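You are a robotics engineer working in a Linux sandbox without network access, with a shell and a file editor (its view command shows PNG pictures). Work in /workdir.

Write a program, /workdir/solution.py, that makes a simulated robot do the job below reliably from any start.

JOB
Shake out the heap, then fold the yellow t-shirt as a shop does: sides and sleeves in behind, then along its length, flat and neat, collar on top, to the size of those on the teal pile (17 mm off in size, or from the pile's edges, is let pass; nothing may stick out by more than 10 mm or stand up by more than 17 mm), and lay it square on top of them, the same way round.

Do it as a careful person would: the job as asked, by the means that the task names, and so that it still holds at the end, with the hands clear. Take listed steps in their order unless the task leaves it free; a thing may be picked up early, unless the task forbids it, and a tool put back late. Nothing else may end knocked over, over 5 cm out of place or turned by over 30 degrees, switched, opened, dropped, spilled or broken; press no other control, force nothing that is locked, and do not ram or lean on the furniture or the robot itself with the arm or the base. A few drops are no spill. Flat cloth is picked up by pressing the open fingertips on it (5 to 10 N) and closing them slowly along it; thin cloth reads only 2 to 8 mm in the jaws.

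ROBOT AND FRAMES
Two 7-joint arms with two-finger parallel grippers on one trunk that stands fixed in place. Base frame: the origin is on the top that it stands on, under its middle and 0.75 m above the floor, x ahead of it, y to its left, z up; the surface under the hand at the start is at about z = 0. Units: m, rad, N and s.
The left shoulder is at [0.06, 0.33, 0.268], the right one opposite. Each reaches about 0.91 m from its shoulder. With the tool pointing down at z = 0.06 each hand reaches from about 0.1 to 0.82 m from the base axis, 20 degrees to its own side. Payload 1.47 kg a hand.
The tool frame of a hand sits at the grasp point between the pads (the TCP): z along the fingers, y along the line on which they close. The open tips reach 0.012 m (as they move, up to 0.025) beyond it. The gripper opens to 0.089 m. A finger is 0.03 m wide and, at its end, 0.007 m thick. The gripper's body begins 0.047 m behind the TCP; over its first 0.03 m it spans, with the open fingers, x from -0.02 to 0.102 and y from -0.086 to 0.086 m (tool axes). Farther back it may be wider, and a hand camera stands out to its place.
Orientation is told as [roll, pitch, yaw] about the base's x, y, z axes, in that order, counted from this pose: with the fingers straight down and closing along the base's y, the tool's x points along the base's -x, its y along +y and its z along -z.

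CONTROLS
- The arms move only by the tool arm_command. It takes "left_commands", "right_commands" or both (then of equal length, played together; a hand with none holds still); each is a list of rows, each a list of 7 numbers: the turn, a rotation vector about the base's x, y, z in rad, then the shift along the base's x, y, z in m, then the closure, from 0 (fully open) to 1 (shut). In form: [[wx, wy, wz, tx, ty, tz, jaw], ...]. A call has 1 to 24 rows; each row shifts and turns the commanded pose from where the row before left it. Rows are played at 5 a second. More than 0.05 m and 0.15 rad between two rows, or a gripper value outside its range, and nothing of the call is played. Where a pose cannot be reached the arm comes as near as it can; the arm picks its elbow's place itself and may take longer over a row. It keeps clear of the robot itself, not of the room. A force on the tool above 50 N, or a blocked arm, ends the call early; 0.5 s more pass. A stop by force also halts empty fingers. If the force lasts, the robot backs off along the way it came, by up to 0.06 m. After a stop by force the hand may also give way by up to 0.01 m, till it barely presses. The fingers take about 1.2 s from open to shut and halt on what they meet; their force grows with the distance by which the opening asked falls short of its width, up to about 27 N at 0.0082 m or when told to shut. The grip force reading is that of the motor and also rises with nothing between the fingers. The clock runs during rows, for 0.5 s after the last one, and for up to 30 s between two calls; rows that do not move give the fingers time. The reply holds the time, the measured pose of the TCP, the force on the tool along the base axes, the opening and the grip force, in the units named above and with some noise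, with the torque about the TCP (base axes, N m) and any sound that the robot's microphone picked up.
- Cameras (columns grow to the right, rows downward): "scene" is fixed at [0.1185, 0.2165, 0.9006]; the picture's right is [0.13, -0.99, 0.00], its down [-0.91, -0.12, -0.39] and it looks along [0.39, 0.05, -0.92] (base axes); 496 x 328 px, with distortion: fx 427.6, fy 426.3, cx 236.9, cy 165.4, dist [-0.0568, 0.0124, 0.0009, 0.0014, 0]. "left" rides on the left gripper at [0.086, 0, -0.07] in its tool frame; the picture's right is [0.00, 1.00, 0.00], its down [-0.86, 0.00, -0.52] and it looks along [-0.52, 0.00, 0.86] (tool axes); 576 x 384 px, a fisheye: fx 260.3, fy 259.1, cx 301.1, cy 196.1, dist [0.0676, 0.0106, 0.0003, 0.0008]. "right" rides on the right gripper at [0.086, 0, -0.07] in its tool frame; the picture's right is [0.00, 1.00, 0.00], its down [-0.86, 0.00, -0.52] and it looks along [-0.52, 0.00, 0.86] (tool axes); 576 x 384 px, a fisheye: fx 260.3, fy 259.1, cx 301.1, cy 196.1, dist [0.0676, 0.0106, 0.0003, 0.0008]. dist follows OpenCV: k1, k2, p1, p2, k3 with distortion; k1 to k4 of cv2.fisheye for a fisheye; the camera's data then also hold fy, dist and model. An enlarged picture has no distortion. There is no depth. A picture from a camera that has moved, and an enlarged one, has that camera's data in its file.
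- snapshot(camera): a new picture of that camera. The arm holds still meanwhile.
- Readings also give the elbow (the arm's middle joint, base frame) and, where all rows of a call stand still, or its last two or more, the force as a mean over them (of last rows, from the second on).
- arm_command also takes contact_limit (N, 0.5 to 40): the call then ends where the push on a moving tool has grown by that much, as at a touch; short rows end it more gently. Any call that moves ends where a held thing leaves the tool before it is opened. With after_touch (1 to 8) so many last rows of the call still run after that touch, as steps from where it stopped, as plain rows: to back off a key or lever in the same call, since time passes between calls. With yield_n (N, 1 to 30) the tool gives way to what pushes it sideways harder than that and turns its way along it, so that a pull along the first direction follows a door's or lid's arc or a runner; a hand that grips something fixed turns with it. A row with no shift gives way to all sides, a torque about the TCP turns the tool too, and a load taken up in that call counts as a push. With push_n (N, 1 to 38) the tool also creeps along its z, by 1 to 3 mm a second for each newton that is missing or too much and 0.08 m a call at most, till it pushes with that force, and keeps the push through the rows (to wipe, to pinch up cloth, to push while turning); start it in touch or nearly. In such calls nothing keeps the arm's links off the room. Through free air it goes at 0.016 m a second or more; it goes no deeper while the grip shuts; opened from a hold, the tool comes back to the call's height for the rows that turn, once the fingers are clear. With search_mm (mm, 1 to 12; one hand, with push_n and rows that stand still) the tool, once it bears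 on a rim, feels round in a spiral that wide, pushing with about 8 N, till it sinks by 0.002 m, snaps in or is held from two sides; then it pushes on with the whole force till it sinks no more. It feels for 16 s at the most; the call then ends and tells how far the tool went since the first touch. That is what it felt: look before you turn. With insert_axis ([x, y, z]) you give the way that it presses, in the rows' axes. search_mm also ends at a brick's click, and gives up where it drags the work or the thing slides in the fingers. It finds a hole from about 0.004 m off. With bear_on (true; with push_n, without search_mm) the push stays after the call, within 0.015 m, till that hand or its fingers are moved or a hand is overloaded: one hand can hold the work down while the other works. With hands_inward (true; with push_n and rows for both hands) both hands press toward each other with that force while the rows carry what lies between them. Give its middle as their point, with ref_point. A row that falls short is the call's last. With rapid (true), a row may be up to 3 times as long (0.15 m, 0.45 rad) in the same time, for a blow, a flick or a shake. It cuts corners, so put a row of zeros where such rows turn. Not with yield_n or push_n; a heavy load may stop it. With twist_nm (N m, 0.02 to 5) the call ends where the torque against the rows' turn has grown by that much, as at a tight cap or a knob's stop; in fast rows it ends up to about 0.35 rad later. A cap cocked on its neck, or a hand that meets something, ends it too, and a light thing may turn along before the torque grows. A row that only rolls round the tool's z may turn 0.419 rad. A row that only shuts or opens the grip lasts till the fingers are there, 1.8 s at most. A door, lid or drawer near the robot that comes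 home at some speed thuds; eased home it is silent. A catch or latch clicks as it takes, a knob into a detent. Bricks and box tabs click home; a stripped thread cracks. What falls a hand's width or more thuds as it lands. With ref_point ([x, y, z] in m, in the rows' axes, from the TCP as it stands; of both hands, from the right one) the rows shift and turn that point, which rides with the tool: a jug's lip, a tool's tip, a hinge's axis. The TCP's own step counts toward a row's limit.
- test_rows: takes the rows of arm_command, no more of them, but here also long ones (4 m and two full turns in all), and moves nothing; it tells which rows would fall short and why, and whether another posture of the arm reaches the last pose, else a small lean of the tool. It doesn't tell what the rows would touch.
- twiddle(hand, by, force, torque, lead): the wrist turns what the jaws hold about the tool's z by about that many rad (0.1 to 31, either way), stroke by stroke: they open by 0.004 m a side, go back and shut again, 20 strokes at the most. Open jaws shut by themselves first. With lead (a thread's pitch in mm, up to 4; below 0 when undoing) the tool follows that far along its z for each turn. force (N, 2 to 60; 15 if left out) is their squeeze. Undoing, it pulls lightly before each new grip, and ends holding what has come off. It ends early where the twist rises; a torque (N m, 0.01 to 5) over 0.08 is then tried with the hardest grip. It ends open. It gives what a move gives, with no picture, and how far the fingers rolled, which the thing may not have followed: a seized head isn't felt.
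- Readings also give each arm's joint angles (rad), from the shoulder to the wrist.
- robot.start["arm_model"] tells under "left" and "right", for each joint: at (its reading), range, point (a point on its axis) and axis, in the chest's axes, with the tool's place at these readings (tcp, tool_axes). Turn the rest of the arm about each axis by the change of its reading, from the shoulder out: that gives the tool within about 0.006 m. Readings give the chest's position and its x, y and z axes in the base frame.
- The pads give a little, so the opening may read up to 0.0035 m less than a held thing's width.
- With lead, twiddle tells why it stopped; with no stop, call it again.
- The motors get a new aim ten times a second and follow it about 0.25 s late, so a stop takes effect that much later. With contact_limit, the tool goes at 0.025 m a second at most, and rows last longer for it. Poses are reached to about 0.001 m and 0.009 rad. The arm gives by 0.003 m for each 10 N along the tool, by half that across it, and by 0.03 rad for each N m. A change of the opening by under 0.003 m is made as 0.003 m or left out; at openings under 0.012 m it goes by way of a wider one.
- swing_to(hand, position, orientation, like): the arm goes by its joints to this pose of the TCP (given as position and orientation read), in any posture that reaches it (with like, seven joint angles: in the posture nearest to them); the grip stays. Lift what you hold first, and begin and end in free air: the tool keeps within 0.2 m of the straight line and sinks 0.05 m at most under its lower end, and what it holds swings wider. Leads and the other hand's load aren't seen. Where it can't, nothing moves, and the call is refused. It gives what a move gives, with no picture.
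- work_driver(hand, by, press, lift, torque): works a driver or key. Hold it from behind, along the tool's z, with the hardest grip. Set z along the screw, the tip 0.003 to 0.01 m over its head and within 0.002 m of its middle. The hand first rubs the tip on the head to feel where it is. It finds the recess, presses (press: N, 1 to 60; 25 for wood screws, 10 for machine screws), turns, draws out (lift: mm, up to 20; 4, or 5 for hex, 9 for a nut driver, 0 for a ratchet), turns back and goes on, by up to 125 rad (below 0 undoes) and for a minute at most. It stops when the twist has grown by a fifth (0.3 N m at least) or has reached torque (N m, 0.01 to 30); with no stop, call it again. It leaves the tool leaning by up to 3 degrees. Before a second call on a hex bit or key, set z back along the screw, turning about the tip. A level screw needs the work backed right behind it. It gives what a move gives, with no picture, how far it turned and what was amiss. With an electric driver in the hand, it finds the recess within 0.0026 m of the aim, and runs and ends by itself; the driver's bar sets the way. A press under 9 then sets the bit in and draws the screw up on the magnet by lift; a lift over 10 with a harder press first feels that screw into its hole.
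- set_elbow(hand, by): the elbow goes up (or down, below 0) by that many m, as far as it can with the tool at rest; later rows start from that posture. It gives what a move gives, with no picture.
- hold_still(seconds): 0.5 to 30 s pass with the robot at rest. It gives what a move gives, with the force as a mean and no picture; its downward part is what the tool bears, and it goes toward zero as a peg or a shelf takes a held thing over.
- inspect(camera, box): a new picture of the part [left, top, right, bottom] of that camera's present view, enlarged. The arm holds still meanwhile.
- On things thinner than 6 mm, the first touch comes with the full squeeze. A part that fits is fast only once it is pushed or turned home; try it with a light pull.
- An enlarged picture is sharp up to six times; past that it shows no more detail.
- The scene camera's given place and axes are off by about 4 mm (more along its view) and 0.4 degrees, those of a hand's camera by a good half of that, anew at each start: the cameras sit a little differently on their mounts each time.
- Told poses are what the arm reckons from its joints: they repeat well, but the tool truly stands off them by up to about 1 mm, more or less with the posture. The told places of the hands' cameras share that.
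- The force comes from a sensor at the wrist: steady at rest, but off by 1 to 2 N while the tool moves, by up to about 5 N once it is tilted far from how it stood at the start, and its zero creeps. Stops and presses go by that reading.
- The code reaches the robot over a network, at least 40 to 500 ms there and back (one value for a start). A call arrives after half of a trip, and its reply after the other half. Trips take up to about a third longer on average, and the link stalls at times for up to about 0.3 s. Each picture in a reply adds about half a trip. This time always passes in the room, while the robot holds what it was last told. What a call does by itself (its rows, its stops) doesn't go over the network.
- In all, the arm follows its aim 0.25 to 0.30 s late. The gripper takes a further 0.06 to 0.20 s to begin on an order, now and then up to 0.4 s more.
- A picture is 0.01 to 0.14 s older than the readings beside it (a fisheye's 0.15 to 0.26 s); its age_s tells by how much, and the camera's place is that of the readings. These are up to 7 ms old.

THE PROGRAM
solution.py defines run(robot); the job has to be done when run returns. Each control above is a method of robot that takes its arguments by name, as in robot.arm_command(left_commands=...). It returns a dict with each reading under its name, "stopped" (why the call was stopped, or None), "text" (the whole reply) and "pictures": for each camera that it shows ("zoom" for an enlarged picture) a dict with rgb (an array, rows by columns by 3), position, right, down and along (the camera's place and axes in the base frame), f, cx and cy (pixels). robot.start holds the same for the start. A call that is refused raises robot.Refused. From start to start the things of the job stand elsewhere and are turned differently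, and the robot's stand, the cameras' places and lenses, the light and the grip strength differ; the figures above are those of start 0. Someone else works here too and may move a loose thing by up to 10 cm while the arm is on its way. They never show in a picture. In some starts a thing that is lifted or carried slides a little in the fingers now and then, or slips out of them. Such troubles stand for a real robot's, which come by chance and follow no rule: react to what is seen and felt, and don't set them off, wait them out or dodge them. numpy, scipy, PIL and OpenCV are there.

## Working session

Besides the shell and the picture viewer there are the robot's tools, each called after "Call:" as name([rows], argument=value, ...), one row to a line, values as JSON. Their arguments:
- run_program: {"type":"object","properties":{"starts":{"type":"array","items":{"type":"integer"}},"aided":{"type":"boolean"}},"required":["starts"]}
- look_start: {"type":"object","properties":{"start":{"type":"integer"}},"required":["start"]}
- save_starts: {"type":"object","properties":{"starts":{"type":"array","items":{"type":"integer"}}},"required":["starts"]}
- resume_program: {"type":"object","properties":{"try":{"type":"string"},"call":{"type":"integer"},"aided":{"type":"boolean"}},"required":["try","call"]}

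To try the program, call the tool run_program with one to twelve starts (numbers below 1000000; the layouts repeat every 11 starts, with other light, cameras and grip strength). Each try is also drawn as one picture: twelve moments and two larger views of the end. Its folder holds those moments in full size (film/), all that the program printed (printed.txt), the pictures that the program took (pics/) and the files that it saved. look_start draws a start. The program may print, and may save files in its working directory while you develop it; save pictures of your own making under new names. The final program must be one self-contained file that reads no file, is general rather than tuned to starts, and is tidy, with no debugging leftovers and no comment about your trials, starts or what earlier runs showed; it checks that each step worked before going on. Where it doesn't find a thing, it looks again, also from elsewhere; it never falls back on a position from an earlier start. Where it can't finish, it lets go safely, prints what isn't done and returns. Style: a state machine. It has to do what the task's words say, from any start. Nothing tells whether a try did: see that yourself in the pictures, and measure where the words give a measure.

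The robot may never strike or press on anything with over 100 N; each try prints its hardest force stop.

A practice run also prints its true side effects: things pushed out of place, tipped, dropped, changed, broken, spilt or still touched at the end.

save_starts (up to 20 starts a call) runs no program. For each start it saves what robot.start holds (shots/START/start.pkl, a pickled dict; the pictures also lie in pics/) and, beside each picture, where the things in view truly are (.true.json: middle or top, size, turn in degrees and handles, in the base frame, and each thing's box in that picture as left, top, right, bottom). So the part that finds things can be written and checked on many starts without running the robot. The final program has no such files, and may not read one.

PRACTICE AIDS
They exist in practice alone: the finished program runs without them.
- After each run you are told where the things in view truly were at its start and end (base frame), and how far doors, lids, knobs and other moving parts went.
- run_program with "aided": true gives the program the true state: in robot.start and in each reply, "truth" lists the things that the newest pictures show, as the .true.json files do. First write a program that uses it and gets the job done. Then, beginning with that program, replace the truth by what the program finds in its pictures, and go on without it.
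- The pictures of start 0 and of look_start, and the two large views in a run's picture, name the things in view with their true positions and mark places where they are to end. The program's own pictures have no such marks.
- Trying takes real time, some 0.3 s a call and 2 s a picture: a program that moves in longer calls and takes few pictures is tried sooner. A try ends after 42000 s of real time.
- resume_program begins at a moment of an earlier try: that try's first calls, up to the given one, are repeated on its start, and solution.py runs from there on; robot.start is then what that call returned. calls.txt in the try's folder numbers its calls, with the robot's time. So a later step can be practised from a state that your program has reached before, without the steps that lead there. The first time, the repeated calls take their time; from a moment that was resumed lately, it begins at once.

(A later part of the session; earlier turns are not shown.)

```bash
cd /workdir; wc dev/parts/*.py; cat dev/parts/0_head.py
```

```text
   76   373  2451 dev/parts/0_head.py
  351  1943 15559 dev/parts/1_see.py
  350  2167 17381 dev/parts/2_move.py
  149  1014  7285 dev/parts/3_job.py
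  369  1812 17284 dev/parts/4_run.py
 1295  7309 59960 total
"""Shake out a heaped t-shirt, fold it as a shop does and lay it on the pile.

The shirt stays face up throughout, and its own weight makes the folds:

    FIND_PILE    measure the teal pile
    SHAKE_OUT    take the heap by its two farthest corners, stretch, shake and lay it down
    LAY_FLAT     hang it by the hem corners and lay it out with the collar away from the robot
    FOLD_SIDES   hang it by one fold line and lay it out and back, so both sides end up behind
    FOLD_LENGTH  hang the strip by its middle and lay it down with the collar on top
    PLACE        carry the packet by its collar end and lay it on the pile
    INSPECT      measure the result against the pile
    UNFOLD       hang a badly folded shirt by its neck and shake it open, to begin anew

Every state looks at the shirt first, and goes back to an earlier state if the step before it
has not worked.
"""
from contextlib import suppress
from dataclasses import dataclass, replace
from enum import Enum

import cv2
import numpy as np
from scipy.spatial.transform import Rotation

HANDS = ('left', 'right')
SIDES = (('left', 1), ('right', -1))
SHOULDER = {'left': np.array([0.06, 0.33, 0.268]), 'right': np.array([0.06, -0.33, 0.268])}
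TABLE = (-0.04, 0.74, -0.70, 0.47)  # the part of the top that is searched: x from, to, y from, to
WALL = 0.69                         # the arms stay short of this x, and under the shelf above it
TIP = 0.025                         # from the TCP to the shut fingertips
OPEN = 0.089


class Mishap(Exception):
    """A step has not gone as planned; the shirt has to be looked at anew."""


# ---------------------------------------------------------------- plane geometry

def norm(v):
    return np.linalg.norm(v, axis=-1)


def unit(v):
    return np.asarray(v, float) / (norm(v) + 1e-12)


def left_of(v):
    return np.array([-v[1], v[0]])


def angle(v):
    return float(np.arctan2(v[1], v[0]))


def heading(a):
    return np.array([np.cos(a), np.sin(a)])


def wrap(a, about=0.0, period=2 * np.pi):
    return about + (a - about + period / 2) % period - period / 2


@dataclass
class Axes:
    """A frame on the table; its coordinates are (along, to the left)."""
    origin: np.ndarray
    up: np.ndarray

    def local(self, points):
        return (points - self.origin) @ np.c_[self.up, left_of(self.up)]

    def point(self, along, across=0.0):
        return self.origin + along * self.up + across * left_of(self.up)
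```

```bash
cd /workdir; cat dev/parts/1_see.py
```

```text
# ---------------------------------------------------------------- pictures

class View:
    """One picture with its camera; for a hand camera also the fingers that block its sight."""

    def __init__(self, reply, camera):
        picture = reply['pictures'][camera]
        self.rgb = np.ascontiguousarray(picture['rgb'], np.uint8)
        self.position = np.array(picture['position'], float)
        u, _, vt = np.linalg.svd(np.array([picture['right'], picture['down'], picture['along']]))
        self.axes = u @ vt
        self.focal = np.array([picture['f'], picture.get('fy', picture['f'])])
        self.centre = np.array([picture['cx'], picture['cy']])
        self.dist = np.array(picture.get('dist', np.zeros(5)), float)
        self.fisheye = picture.get('model') == 'fisheye'
        self.hand = None
        if camera in HANDS:
            self.hand = (np.array(reply[camera + '_position']), tool_axes(reply, camera),
                         reply[camera + '_finger_gap'])

    def project(self, points):
        q = (points - self.position) @ self.axes.T
        if self.fisheye:
            r = norm(q[..., :2]) + 1e-12
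            theta = np.arctan2(r, q[..., 2])
            scale = theta * np.polyval([*self.dist[3::-1], 1], theta ** 2) / r
        else:
            depth = np.maximum(q[..., 2], 1e-3)
            r2 = np.minimum((norm(q[..., :2]) / depth) ** 2, 2.0)
            scale = np.polyval([self.dist[1], self.dist[0], 1], r2) / depth
        return q[..., :2] * scale[..., None] * self.focal + self.centre

    def sees(self, points):
        pixels = self.project(points)
        height, width = self.rgb.shape[:2]
        seen = np.all((pixels > 2) & (pixels < [width - 3, height - 3]), axis=-1)
        if self.hand is None:
            return seen
        tcp, axes, gap = self.hand
        eye, ray = (self.position - tcp) @ axes, (points - self.position) @ axes
        drop = np.maximum(-ray[..., 0], 1e-6)
        depth = eye[2] + ray[..., 2] * (eye[0] - 0.018) / drop
        aside = np.abs(eye[1] + ray[..., 1] * (eye[0] + 0.018) / drop)
        between = (aside < gap / 2 - 0.008) & (depth > -0.02)
        in_lens = norm((pixels - self.centre) / self.focal) < 1.1
        return seen & in_lens & ((depth > (0.02 if gap > 0.08 else 0.031)) | between)


class Grid:
    """Square cells on a level plane; rows run along -x and columns along -y."""
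    COARSE = 4

    def __init__(self, x0, x1, y0, y1, cell=0.002):
        self.corner, self.cell = np.array([x1, y1]), cell
        rows, columns = (int(span / cell / self.COARSE) + 1 for span in (x1 - x0, y1 - y0))
        self.shape = (rows * self.COARSE, columns * self.COARSE)
        knots = np.stack(np.mgrid[:rows, :columns], -1) * self.COARSE + (self.COARSE - 1) / 2
        self.knots = self.to_table(knots)

    @classmethod
    def around(cls, centre, half, cell):
        return cls(centre[0] - half, centre[0] + half, centre[1] - half, centre[1] + half, cell)

    def to_table(self, cells):
        return self.corner - np.asarray(cells) * self.cell

    def points(self, mask):
        return self.to_table(np.argwhere(mask))

    def _spread(self, values):
        return cv2.resize(values.astype(np.float32), self.shape[::-1])

    def _plane(self, z):
        return np.dstack([self.knots, np.full(self.knots.shape[:2], z)])

    def sample(self, view, image, z):
        """The image as it would look painted on the plane at height z."""
        return cv2.remap(image, self._spread(view.project(self._plane(z))), None, cv2.INTER_LINEAR)

    def seen(self, view, z):
        return self._spread(view.sees(self._plane(z))) > 0.99


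def yellowness(r, g, b):
    """Positive on the yellow cloth and on its brown print."""
    return np.minimum(((r + g) / 2 - b) / ((r + g + b) / 3 + 8) - 0.34, (r - g) / (r + g + 8) + 0.02)


def brownness(r, g, b):
    """The hue, from about 0.3 on the yellow cloth to twice that on its print."""
    return (r - g) / np.maximum(r - b, 0.25 * r + 4)


def tealness(r, g, b):
    return (np.minimum(g, b) - r) / ((r + g + b) / 3 + 8) - 0.3


def fuse(views, grid, z, colour):
    """The least colour score of the views that see each cell, and where any of them does."""
    score = np.full(grid.shape, np.inf, np.float32)
    for view in views:
        rgb = cv2.GaussianBlur(view.rgb.astype(np.float32), (0, 0), 0.7)
        here = grid.sample(view, colour(*cv2.split(rgb)), z)
        score = np.where(grid.seen(view, z), np.minimum(score, here), score)
    seen = np.isfinite(score)
    return np.where(seen, score, -1), seen


def disc(radius):
    return cv2.getStructuringElement(cv2.MORPH_ELLIPSE, (2 * radius + 1, 2 * radius + 1))


class Patch:
    """The largest region of a mask, with its holes filled and its outline in table coordinates."""
    STEP = 0.002

    def __init__(self, grid, contour, seen):
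        self.grid = grid
        self.mask = cv2.drawContours(np.zeros(grid.shape, np.uint8), [contour], 0, 1, cv2.FILLED)
        self.area = self.mask.sum() * grid.cell ** 2
        self.centre = grid.points(self.mask).mean(0)
        grown = cv2.dilate(np.pad(self.mask, 2), disc(2)) > 0
        self.whole = bool(np.pad(seen, 2)[grown].all())
        line = grid.to_table(contour[:, 0, ::-1])
        if np.sum(line[:, 0] * np.roll(line[:, 1], -1) - line[:, 1] * np.roll(line[:, 0], -1)) < 0:
            line = line[::-1]
        line = sum(np.roll(line, k, 0) for k in range(-1, 2)) / 3
        tangent = np.roll(line, -2, 0) - np.roll(line, 2, 0)
        line += grid.cell / 2 * tangent[:, ::-1] * [1, -1] / (norm(tangent)[:, None] + 1e-9)
        line = np.vstack([line, line[:1]])
        run = np.r_[0, np.cumsum(norm(np.diff(line, axis=0)))]
        steps = np.arange(0, run[-1], self.STEP)
        self.outline = np.c_[np.interp(steps, run, line[:, 0]), np.interp(steps, run, line[:, 1])]

    @classmethod
    def largest(cls, grid, mask, seen, least_area):
        mask = cv2.morphologyEx(mask.astype(np.uint8), cv2.MORPH_OPEN, disc(1))
        mask = cv2.morphologyEx(mask, cv2.MORPH_CLOSE, disc(1))
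        contours = cv2.findContours(mask, cv2.RETR_EXTERNAL, cv2.CHAIN_APPROX_NONE)[0]
        contour = max(contours, key=cv2.contourArea, default=None)
        if contour is None or cv2.contourArea(contour) * grid.cell ** 2 < least_area:
            return None
        return cls(grid, contour, seen)

    def corners(self, reach=0.024, least_turn=0.6):
        """Indices into the outline of its outward corners, counter-clockwise."""
        k = int(reach / self.STEP)
        before = self.outline - np.roll(self.outline, k, 0)
        after = np.roll(self.outline, -k, 0) - self.outline
        turn = np.arctan2(before[:, 0] * after[:, 1] - before[:, 1] * after[:, 0],
                          np.sum(before * after, 1))
        peak = np.max([np.roll(turn, i) for i in range(-k, k + 1)], 0)
        return np.flatnonzero((turn == peak) & (turn > least_turn))

    def between(self, start, end):
        """The outline from one index counter-clockwise to another."""
        return np.roll(self.outline, -start, 0)[:(end - start) % len(self.outline) + 1]


def find_patch(views, grid, z, colour, least_area=0.004):
    score, seen = fuse(views, grid, z, colour)
    return Patch.largest(grid, score > 0, seen, least_area)


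def find_print(views, shirt, z, uneven=0.2):
    """The middle of the print on the chest, or None if it does not show about round."""
    score, seen = fuse(views, shirt.grid, z, brownness)
    inside = shirt.mask > 0
    plain = np.percentile(score[inside], 40)
    spot = Patch.largest(shirt.grid, inside & (score > plain + 0.11), seen, 0.004)
    if spot is None:
        return None
    radii = norm(spot.outline - spot.centre)
    return spot.centre if radii.std() < uneven * radii.mean() else None


def heights(views, grid, low, high, step=0.003):
    """The height of the surface in each cell: the plane on which the views' textures agree."""
    def blur(image, metres):
        return cv2.GaussianBlur(image, (0, 0), metres / grid.cell)

    textures = []
    for view in views:
        grey = np.log(view.rgb.astype(np.float32) @ np.float32([0.4, 0.5, 0.1]) + 8)
        fine = cv2.GaussianBlur(grey, (0, 0), 0.7) - cv2.GaussianBlur(grey, (0, 0), 3.0)
        textures.append(fine / np.sqrt(cv2.GaussianBlur(fine ** 2, (0, 0), 4.0) + 1e-6))
    levels = np.arange(low, high, step)
    agreement = []
    for z in levels:
        layers = [grid.sample(v, t, z) * grid.seen(v, z) for v, t in zip(views, textures)]
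        agreement.append(blur(sum(layers) ** 2 - sum(layer ** 2 for layer in layers), 0.007))
    agreement = np.array(agreement)
    best = np.clip(agreement.argmax(0), 1, len(levels) - 2)
    below, at, above = (np.take_along_axis(agreement, best[None] + k, 0)[0] for k in (-1, 0, 1))
    shift = np.clip(0.5 * (above - below) / np.maximum(2 * at - above - below, 1e-6), -1, 1)
    return cv2.medianBlur((levels[best] + step * shift).astype(np.float32), 5)


def level(views):
    """Correct the cameras' given height so that the bare table comes out at zero."""
    x, y, _ = np.mean([view.position for view in views], 0)
    grid = Grid(max(x - 0.22, 0.1), min(x + 0.22, WALL - 0.02), y - 0.22, min(y + 0.22, TABLE[3] - 0.04))
    cloth = np.maximum(fuse(views, grid, 0, yellowness)[0], fuse(views, grid, 0, tealness)[0]) > 0
    bare = cv2.dilate(cloth.astype(np.uint8), disc(15)) == 0
    bare &= sum(grid.seen(view, 0) * 1 for view in views) == len(views)
    if bare.sum() > 1500:
        floor = np.median(heights(views, grid, -0.024, 0.025)[bare])
        for view in views:
            view.position[2] -= floor


# ---------------------------------------------------------------- what the outlines show

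def crossings(local, values, axis=0):
    """Where an outline is lowest and highest in one coordinate at given values of the other."""
    rows = []
    for value in values:
        near = local[np.abs(local[:, axis] - value) < 0.0025, 1 - axis]
        rows.append((near.min(), near.max()) if len(near) else (np.nan, np.nan))
    return np.array(rows)


@dataclass
class Box:
    """A folded shirt: axes in its middle that point to the collar, its size and its outline."""
    axes: Axes
    length: float
    width: float
    fill: float
    outline: np.ndarray

    @property
    def size(self):
        return np.array([self.length, self.width])

    def across(self, along):
        """Axes halfway between the side edges at this place along the box, and the width there."""
        right, left = crossings(self.outline, [along])[0]
        return Axes(self.axes.point(along, (right + left) / 2), self.axes.up), left - right

    def shoulders(self, inset, half=0.072):
        """Axes on the line that runs this far inside the shoulders."""
        middle = crossings(self.outline, [self.length / 2 - 0.05]).mean()
        along = np.nanmean(crossings(self.outline, [middle - half, middle + half], axis=1)[:, 1])
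        return Axes(self.axes.point(along - inset, middle), self.axes.up)

    def stick_out(self):
        """How far the side edges and the fold reach beyond where most of each lies."""
        shares = np.linspace(-0.4, 0.4, 41)
        sides = crossings(self.outline, shares * self.length) * [-1, 1]
        fold = -crossings(self.outline, shares * self.width, axis=1)[:, 0]
        return max(np.nanmax(edge) - np.nanmedian(edge) for edge in (*sides.T, fold))


def fit_box(patch, towards):
    """The box along the patch's side edges whose collar end lies about towards a direction."""
    turn = np.radians(cv2.minAreaRect(patch.outline.astype(np.float32))[2])
    axes = Axes(patch.centre, heading(wrap(turn, angle(towards), np.pi / 2)))
    for _ in range(3):
        local = axes.local(patch.outline)
        low, high = local[:, 0].min(), local[:, 0].max()
        along = low + (high - low) * np.linspace(0.12, 0.8, 16)
        slope, offset = np.polyfit(along - (low + high) / 2, crossings(local, along).mean(1), 1)
        axes = Axes(axes.point((low + high) / 2, offset), heading(angle(axes.up) + slope))
    local = axes.local(patch.outline)
    length, width = np.ptp(local, axis=0)
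    return Box(axes, length, width, patch.area / (length * width), local)


def fit_pile(patch):
    """The box of a folded shirt; its collar is at the short side with the sloping shoulders."""
    _, size, turn = cv2.minAreaRect(patch.outline.astype(np.float32))
    lengthwise = heading(np.radians(turn + (0 if size[0] > size[1] else 90)))
    along = (patch.grid.points(patch.mask) - patch.centre) @ lengthwise
    ends = np.sum(along > along.max() - 0.015), np.sum(along < along.min() + 0.015)
    return fit_box(patch, lengthwise if ends[0] < ends[1] else -lengthwise)


def relief(views, shirt, base):
    """Points all over a folded shirt, and how thick it is there."""
    grid = Grid.around(shirt.centre, 0.15, 0.0015)
    inside = cv2.erode(find_patch(views, grid, base, yellowness).mask, disc(9)) > 0
    surface = cv2.morphologyEx(heights(views, grid, base - 0.01, base + 0.08), cv2.MORPH_OPEN, disc(3))
    return grid.points(inside), surface[inside] - base


def diameter(outline):
    """The two points of an outline that lie farthest apart."""
    hull = cv2.convexHull(outline.astype(np.float32))[:, 0].astype(float)
    apart = norm(hull[:, None] - hull)
    return hull[list(np.unravel_index(apart.argmax(), apart.shape))]


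@dataclass
class Hem:
    """Axes from the middle of the hem into the shirt, and the hem's width."""
    axes: Axes
    width: float


def find_hem(shirt, chest):
    """The straight edge between two corners that is most like a hem, if there is one."""
    best, least = None, 9.0
    corners = shirt.corners()
    for start in corners:
        for end in corners:
            edge = shirt.between(start, end)
            width = norm(edge[-1] - edge[0])
            if not 0.22 < width < 0.36:
                continue
            axes = Axes((edge[0] + edge[-1]) / 2, left_of(unit(edge[-1] - edge[0])))
            bend = np.abs(axes.local(edge)[:, 0]).max()
            cost = (bend / 0.012) ** 2 + ((width - 0.315) / 0.04) ** 2
            if chest is not None:
                cost += np.sum(((axes.local(chest) - [0.26, 0]) / 0.04) ** 2)
            if cost < least:
                best, least = Hem(axes, width), cost
    return best


def sleeve_ends(outline, hem):
    """The points that reach farthest to either side, away from the hem."""
    along, across = hem.axes.local(outline).T
    bonus = np.minimum(along - 0.2, 0)
    return outline[[np.argmax(bonus + across), np.argmax(bonus - across)]]


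@dataclass
class Spread:
    """A shirt that lies open and face up: axes from the middle of its hem, and its outline."""
    axes: Axes
    outline: np.ndarray

    def ends(self, across):
        """The hem and the top edge at these places across the shirt."""
        return crossings(self.outline, across, axis=1)


def fit_spread(shirt, chest):
    """The shirt's axes if its body lies flat from the hem to both shoulders, else None."""
    hem = find_hem(shirt, chest)
    if hem is None or chest is None:
        return None
    axes, width = Axes(hem.axes.origin, unit(chest - hem.axes.origin)), hem.width
    spread = Spread(axes, axes.local(shirt.outline))
    sides = crossings(spread.outline, np.linspace(0.03, 0.17, 8)) * [-1, 1]
    tops = spread.ends(np.linspace(-0.1, 0.1, 9))[:, 1]
    flat = width > 0.29 and np.all(np.abs(sides - width / 2) < 0.025) and np.all(tops > 1.2 * width)
    return spread if flat else None
```

```bash
cd /workdir; cat dev/parts/2_move.py
```

```text
# ---------------------------------------------------------------- hand poses
# A pose is a vector: the shut fingertips' x, y, z, the yaw, the lean of the fingers from straight
# down (x and y part, in rad) and the opening. At yaw 0 the jaws close along y.

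XY, XYZ, Z, YAW, LEAN, TURNS, GAP = slice(2), slice(3), 2, 3, slice(4, 6), slice(3, 6), 6
DOWN = np.diag([-1.0, 1.0, -1.0])
WAITING = {'left': (0.47, 0.20), 'right': (0.46, -0.42)}   # where the hands wait between steps
AT_EASE = (0.3, 0.0)                                       # the swivels of the left and right elbow
# Balls round the gripper, its camera and the wrist: x, y, z from the fingertips, and the radius.
BALLS = np.array([[0, 0.068, -0.085, 0.02], [0, -0.068, -0.085, 0.02], [0.084, 0, -0.095, 0.022],
                  [0, 0, -0.11, 0.042], [0, 0, -0.17, 0.045], [0, 0, -0.23, 0.045],
                  [0, 0, -0.29, 0.048]])


def pose(xy, z, yaw, lean=(0.0, 0.0), gap=0.0):
    return np.array([xy[0], xy[1], z, yaw, lean[0], lean[1], gap], float)


def alter(base, z=None, yaw=None, lean=None, gap=None, shift=(0, 0, 0)):
    new = base.copy()
    for index, value in ((Z, z), (YAW, yaw), (LEAN, lean), (GAP, gap)):
        if value is not None:
            new[index] = value
    new[XYZ] += shift
    return new


def frames(yaw, leans):
    """The tool's axes, as columns, for one lean or for many."""
    tilt = Rotation.from_rotvec(np.asarray(leans) @ [[0, -1, 0], [1, 0, 0]])
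    return (tilt * Rotation.from_rotvec([0, 0, yaw])).as_matrix() @ DOWN


def frame(at):
    return frames(at[YAW], at[LEAN])


def tool_axes(reply, hand):
    return Rotation.from_euler('xyz', reply[hand + '_orientation']).as_matrix() @ DOWN


def azimuth(hand, xy):
    return angle(xy - SHOULDER[hand][XY])


def camera_pose(xy, z, yaw):
    """The pose that puts the hand's camera there, with its free sight centred straight down."""
    at = pose((0, 0), 0, yaw, -0.26 * heading(yaw), OPEN)
    return alter(at, shift=[*xy, z] - frame(at) @ [0.086, 0, -0.07 - TIP])


def pressing(at, gap, reached, row):
    """A row that orders this gap while the jaws have reached another. The fingers swing forward as
    they shut, so the hand rises to keep the press even; a slight twist keeps the row from waiting."""
    rise = 0.008 * norm(at[LEAN]) - 0.055 + np.sqrt(0.055 ** 2 - (reached / 2 - 0.009) ** 2)
    return alter(at, yaw=at[YAW] + 0.01 * (row % 2), gap=gap, shift=(0, 0, rise))


def balls(hand, at, leans):
    """The middles and radii of the balls round the hand; the last one is the forearm's end."""
    axes = frames(at[YAW], leans)
    fingers = axes[:, :, 2]
    wrist = at[XYZ] - 0.272 * fingers
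    home = SHOULDER[hand] - wrist
    home -= fingers * np.sum(home * fingers, 1)[:, None]
    forearm = wrist + 0.076 * home / (norm(home)[:, None] + 1e-9)
    middles = at[XYZ] + np.einsum('nij,kj->nki', axes, BALLS[:, :3])
    return np.concatenate([middles, forearm[:, None]], 1), np.r_[BALLS[:, 3], 0.05]


def strain(hand, at, leans, other=None, floor=0.0):
    """For each lean, by how far the hand intrudes on the room or lies out of the arm's reach."""
    def outside(*parts):
        return np.hypot(*(np.maximum(part, 0) for part in parts))

    middles, radii = balls(hand, at, leans)
    x, y, z = np.moveaxis(middles, -1, 0)
    pole = np.array([-0.02, 0.0])
    room = [WALL - 0.012 - x, z - floor - 0.008, outside(WALL - 0.24 - x, 0.58 - z) - 0.02,
            norm(middles[..., XY] - pole) - 0.035, outside(np.hypot(x, y) - 0.05, z - 0.09) - 0.01]
    room += [outside(norm(middles[..., XY] - s[XY]), z - 0.28) - 0.08 for s in SHOULDER.values()]
    if other is not None:
        others, sizes = balls(HANDS[hand == 'left'], other, other[None, LEAN])
        room.append((norm(middles[:, :, None] - others[0]) - sizes).min(-1) - 0.015)
    arm, pole = middles[:, -1] - SHOULDER[hand], pole - SHOULDER[hand][XY]
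    share = np.clip(arm[:, XY] @ pole / norm(arm[:, XY]) ** 2, 0, 1)
    excess = [(radii - np.min(room, 0)).max(1), norm(arm) - 0.625, 0.2 - norm(arm),
              0.085 - norm(pole - share[:, None] * arm[:, XY])]
    return np.maximum(excess, 0).sum(0)


def cleared(hand, at, axis=None, other=None, stiffness=3.0, floor=0.0):
    """The pose, leaned as little as clears the room; a lean across the axis costs more."""
    bearing = azimuth(hand, at[XY] - 0.2 * frame(at)[XY, 2])
    at = alter(at, yaw=np.clip(at[YAW], min(bearing, 0.45) - 5.8, bearing - 0.45))
    if strain(hand, at, at[None, LEAN], other, floor)[0] == 0:
        return at
    axis = heading(bearing) if axis is None else axis
    best = np.zeros(2)
    for step, count in ((0.12, 11), (0.025, 5)):
        tries = best + step * (np.argwhere(np.ones((2 * count + 1,) * 2)) - count)
        leans = at[LEAN] + tries @ [axis, left_of(axis)]
        cost = (200 * strain(hand, at, leans, other, floor) + tries ** 2 @ [1, stiffness]
                + 10 * (norm(leans) > 1.5))
        best, lean = tries[cost.argmin()], leans[cost.argmin()]
    return alter(at, lean=lean)


def joints_for(start, hand, tcp, axes, guess):
    """Joint angles near a guess that reach a tool pose, the third joint staying as guessed."""
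    model = start['arm_model'][hand]
    angles, free = np.array(guess, float), [0, 1, 3, 4, 5, 6]
    for _ in range(25):
        turn, shift, lines = np.eye(3), np.array(start['chest position']), []
        for change, point, axis in zip(angles - model['at'], model['point'], model['axis']):
            lines.append((turn @ point + shift, turn @ axis))
            step = Rotation.from_rotvec(change * unit(axis)).as_matrix()
            turn, shift = turn @ step, shift + turn @ (point - step @ point)
        now = turn @ model['tcp'] + shift
        error = np.r_[tcp - now, Rotation.from_matrix(axes @ model['tool_axes'] @ turn.T).as_rotvec()]
        rates = np.array([np.r_[np.cross(axis, now - point), axis] for point, axis in lines])[free]
        angles[free] += np.clip(np.linalg.solve(rates @ rates.T + 1e-4 * np.eye(6), rates @ error),
                                -0.3, 0.3)
    return angles


def both_cleared(poses, axis, stiffness, floor=0.0):
    left = cleared('left', poses['left'], axis, None, stiffness, floor)
    right = cleared('right', poses['right'], axis, left, stiffness, floor)
    return {'left': cleared('left', left, axis, right, stiffness, floor), 'right': right}


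# ---------------------------------------------------------------- the arms

class Arms:
    """Moves both hands along straight legs between poses, and pinches cloth with them."""
    LEAST_HOLD = 0.001

    def __init__(self, robot):
        self.robot, self.reply = robot, robot.start
        self.at = {}
        for hand, sign in SIDES:
            near = sign * self.reply[hand + '_joint angles'][6] - np.pi
            near += azimuth(hand, np.array(self.reply[hand + '_position'][:2]))
            self.at[hand] = self.measured(hand, pose((0, 0), 0, near, gap=self.gap(hand)))

    @property
    def time(self):
        return self.reply['time']

    def gap(self, hand):
        return self.reply[hand + '_finger_gap']

    def measured(self, hand, like):
        axes = tool_axes(self.reply, hand)
        tip = self.reply[hand + '_position'] + TIP * axes[:, 2]
        lean = unit(axes[XY, 2]) * np.arccos(np.clip(-axes[2, 2], -1, 1))
        yaw = -angle(frames(0, lean).T @ axes[:, 0])
        return pose(tip, tip[Z], wrap(yaw, like[YAW]), lean, like[GAP])

    def rest(self):
        self.reply = self.robot.hold_still(seconds=0.5)

    def view(self, camera):
        return View({**self.reply, 'pictures': self.robot.snapshot(camera=camera)['pictures']}, camera)

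    def _track(self, legs, stride, turn):
        """Poses of both hands, one pair a row; a leg may ask for a least number of 'rows'."""
        track = [self.at]
        for leg in legs:
            start = track[-1]
            change = {hand: leg.get(hand, start[hand]) - start[hand] for hand in HANDS}
            rows = max(max((norm(d[XYZ]) + TIP * norm(d[LEAN])) / stride,
                           max(norm(d[TURNS]), abs(d[YAW]) + 0.5 * norm(d[LEAN])) / turn)
                       for d in change.values())
            rows = int(np.ceil(max(rows, leg.get('rows', 1))))
            track += [{hand: start[hand] + change[hand] * row / rows for hand in HANDS}
                      for row in range(1, rows + 1)]
        return track[1:]

    def _play(self, track, hands, options):
        commands = {}
        for hand in hands:
            poses = [self.at[hand]] + [row[hand] for row in track]
            axes = [frame(at) for at in poses]
            tcp = [at[XYZ] - TIP * r[:, 2] for at, r in zip(poses, axes)]
            commands[hand + '_commands'] = [
                np.r_[Rotation.from_matrix(axes[k] @ axes[k - 1].T).as_rotvec(), tcp[k] - tcp[k - 1],
                      np.clip(1 - poses[k][GAP] / OPEN, 0, 1)].tolist() for k in range(1, len(poses))]
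        try:
            self.reply = self.robot.arm_command(**commands, **options)
        except self.robot.Refused as refusal:
            raise Mishap(f'a move was refused: {refusal}') from None

    def move(self, *legs, stride=0.045, contact_limit=None):
        """Follow the legs. With a contact limit, end at a touch and tell whether there was one."""
        rapid = stride > 0.045
        options = {'rapid': True} if rapid else {}
        if contact_limit:
            options['contact_limit'] = contact_limit
        hands = [hand for hand in HANDS if any(hand in leg for leg in legs)]
        todo = self._track(legs, stride, 0.33 if rapid else 0.135)
        for row in todo:
            for hand in hands:
                at = row[hand]
                if at[Z] > 0.02 and strain(hand, at, at[None, LEAN])[0] > 0.008:
                    row[hand] = cleared(hand, at)
        setbacks = 0
        while todo:
            todo = self._track(todo, *((0.14, 0.42) if rapid else (0.0485, 0.145)))
            part, todo = todo[:24], todo[24:]
            self._play(part, hands, options)
            now = {hand: self.measured(hand, part[-1][hand]) for hand in HANDS}
            misses = [max(norm((row[h] - now[h])[XYZ]) + 0.1 * norm((row[h] - now[h])[TURNS])
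                          for h in hands) for row in part]
            stopped = self.reply['stopped']
            if not stopped and misses[-1] < 0.014:
                self.at = part[-1]
                continue
            self.at = {**self.at, **{hand: now[hand] for hand in hands}}
            if stopped and contact_limit and 'left the tool' not in stopped:
                return True
            setbacks += 1
            if stopped or setbacks > 3:
                raise Mishap(stopped or 'an arm cannot reach its way')
            todo = part[min(int(np.argmin(misses)) + 1, len(part) - 1):] + todo
        return False

    def travel(self, poses, stride=0.09):
        """Go through free air, rising clear of the cloth first."""
        risen = {hand: alter(at, z=max(at[Z], 0.11)) for hand, at in self.at.items()}
        self.move(risen, poses, stride=stride)

    def unwind(self, hand, swivel):
        """Set the elbow anew, by small swings that leave the tool in its place."""
        at, axes = self.at[hand], frame(self.at[hand])
        tcp = at[XYZ] - TIP * axes[:, 2]
        angles = np.array(self.reply[hand + '_joint angles'])
        steps = int(abs(swivel - angles[2]) / 0.42 + 0.7)
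        try:
            for third in np.linspace(angles[2], swivel, steps + 1)[1:]:
                angles[[0, 2]] += (third - angles[2]) * np.array([-1, 1])
                angles = joints_for(self.robot.start, hand, tcp, axes, angles)
                self.reply = self.robot.swing_to(
                    hand=hand, position=tcp.tolist(), like=angles.tolist(),
                    orientation=Rotation.from_matrix(axes @ DOWN).as_euler('xyz').tolist())
                if self.reply['stopped']:
                    raise Mishap(self.reply['stopped'])
        except self.robot.Refused:
            pass
        finally:
            self.at = {**self.at, hand: self.measured(hand, at)}

    def park(self, swivels=AT_EASE):
        # A wrist that is bent backwards may flip over unless it first bends forwards on the spot.
        bent_back = {hand: alter(at, z=max(at[Z], 0.13), lean=(0, 0)) for hand, at in self.at.items()
                     if self.reply[hand + '_joint angles'][5] < 0.1}
        if bent_back:
            self.move(bent_back)
        self.travel({hand: cleared(hand, pose(WAITING[hand], 0.17, at[YAW], gap=OPEN))
                     for hand, at in self.at.items()})
        for hand, swivel in zip(HANDS, swivels):
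            self.unwind(hand, swivel)

    def pinch(self, grips):
        """Set the open fingertips on the cloth and shut them along it."""
        legs = [{hand: pressing(at, share * at[GAP], min(1.0, share + 0.2) * at[GAP], row)
                 for hand, at in grips.items()}
                for row, share in enumerate((1, 1, 0.8, 0.6, 0.4, 0.2, 0, 0, 0))]
        self.move({hand: alter(at, shift=(0, 0, 0.025)) for hand, at in grips.items()},
                  {**legs[0], 'rows': 2}, *legs[1:])
        if any(self.gap(hand) < self.LEAST_HOLD for hand in grips):
            raise Mishap('a pinch has missed the cloth')

    def shut_hands(self):
        return {hand: at for hand, at in self.at.items() if at[GAP] < OPEN - 0.001}

    def set_down(self):
        """Bring down cloth that hangs from a hand, drawing it out over the free part of the table."""
        if any(at[Z] > 0.15 for at in self.shut_hands().values()):
            middle = (self.at['left'] + self.at['right']) / 2
            shift = np.r_[[0.5, -0.22] - middle[XY], 0]
            lowered = {hand: alter(at, z=0.07, lean=at[LEAN] - middle[LEAN], shift=shift)
                       for hand, at in self.at.items()}
            self.move(both_cleared(lowered, heading(0), 3.0))

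    def release(self, gap=0.025, sweep=None):
        """Open a little and draw the fingers back along themselves, after a sweep if given."""
        opened = {hand: alter(at, gap=max(at[GAP], gap)) for hand, at in self.shut_hands().items()}
        if not opened:
            return
        legs = [{hand: alter(at, yaw=at[YAW] + 0.01 * (row % 2)) for hand, at in opened.items()}
                for row in range(1, 5)]
        if sweep is not None:
            opened = {hand: alter(at, shift=sweep) for hand, at in opened.items()}
            legs.append({**opened, 'rows': 4})
        back = {hand: alter(at, shift=[0, 0, 0.01] - 0.05 * frame(at)[:, 2])
                for hand, at in opened.items()}
        self.move(*legs, {**back, 'rows': 3})


class Hold:
    """Cloth that both hands have pinched, carried by the line between them.

    The line runs along the top of the pinched ridge, which lies `depth` inside the jaws."""

    def __init__(self, arms, grips, depth=0.0, splay=0.0):
        self.arms, self.grips, self.depth, self.splay = arms, grips, depth, splay
        across = grips['left'][XY] - grips['right'][XY]
        self.half = norm(across) / 2
        self.start = Axes(grips['right'][XY] + across / 2, -left_of(unit(across)))
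        self.line, self.floor = None, 0.0

    def _poses(self, line):
        x, y, bearing, z, lean, slant = line
        axes = Axes(np.array([x, y]), heading(bearing))
        poses = {hand: pose(axes.point(0, sign * self.half), z + sign * slant,
                            self.grips[hand][YAW] + bearing - angle(self.start.up),
                            lean * axes.up - sign * self.splay * left_of(axes.up))
                 for hand, sign in SIDES}
        poses = both_cleared(poses, axes.up, 1.5 if self.splay else 3.0, self.floor)
        return {hand: alter(at, shift=self.depth * frame(at)[:, 2]) for hand, at in poses.items()}

    def carry(self, *stops, stride=0.045):
        """Go from stop to stop: axes, the place along them, the height, the fingers' lean along
        them and, if any, by how much the left hand is higher than the middle."""
        legs = []
        if self.line is None:
            legs.append({hand: alter(at, gap=0, shift=(0, 0, 0.035)) for hand, at in self.grips.items()})
            self.line = np.r_[self.start.origin, angle(self.start.up),
                              self.grips['left'][Z] + 0.035 + self.depth, 0, 0]
        for axes, along, z, lean, *slant in stops:
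            line = np.r_[axes.point(along), wrap(angle(axes.up), self.line[2]), z, lean, slant or 0]
            parts = int(abs(line[2] - self.line[2]) / 0.38) + 1
            legs += [self._poses(way) for way in np.linspace(self.line, line, parts + 1)[1:]]
            self.line = line
        self.arms.move(*legs, stride=stride)
        if any(self.arms.gap(hand) < Arms.LEAST_HOLD / 2 for hand in HANDS):
            raise Mishap('the cloth has slipped out of a hand')

    def tauten(self, most, ease):
        """Part the hands until the cloth pulls, and ease it again."""
        at = self.arms.at
        across = np.r_[unit(at['left'][XY] - at['right'][XY]), 0]
        self.arms.move({hand: alter(at[hand], shift=sign * most * across) for hand, sign in SIDES},
                       contact_limit=3.0)
        self.half += sum(sign * (self.arms.at[hand] - at[hand])[XYZ] @ across
                         for hand, sign in SIDES) / 2 - ease
```

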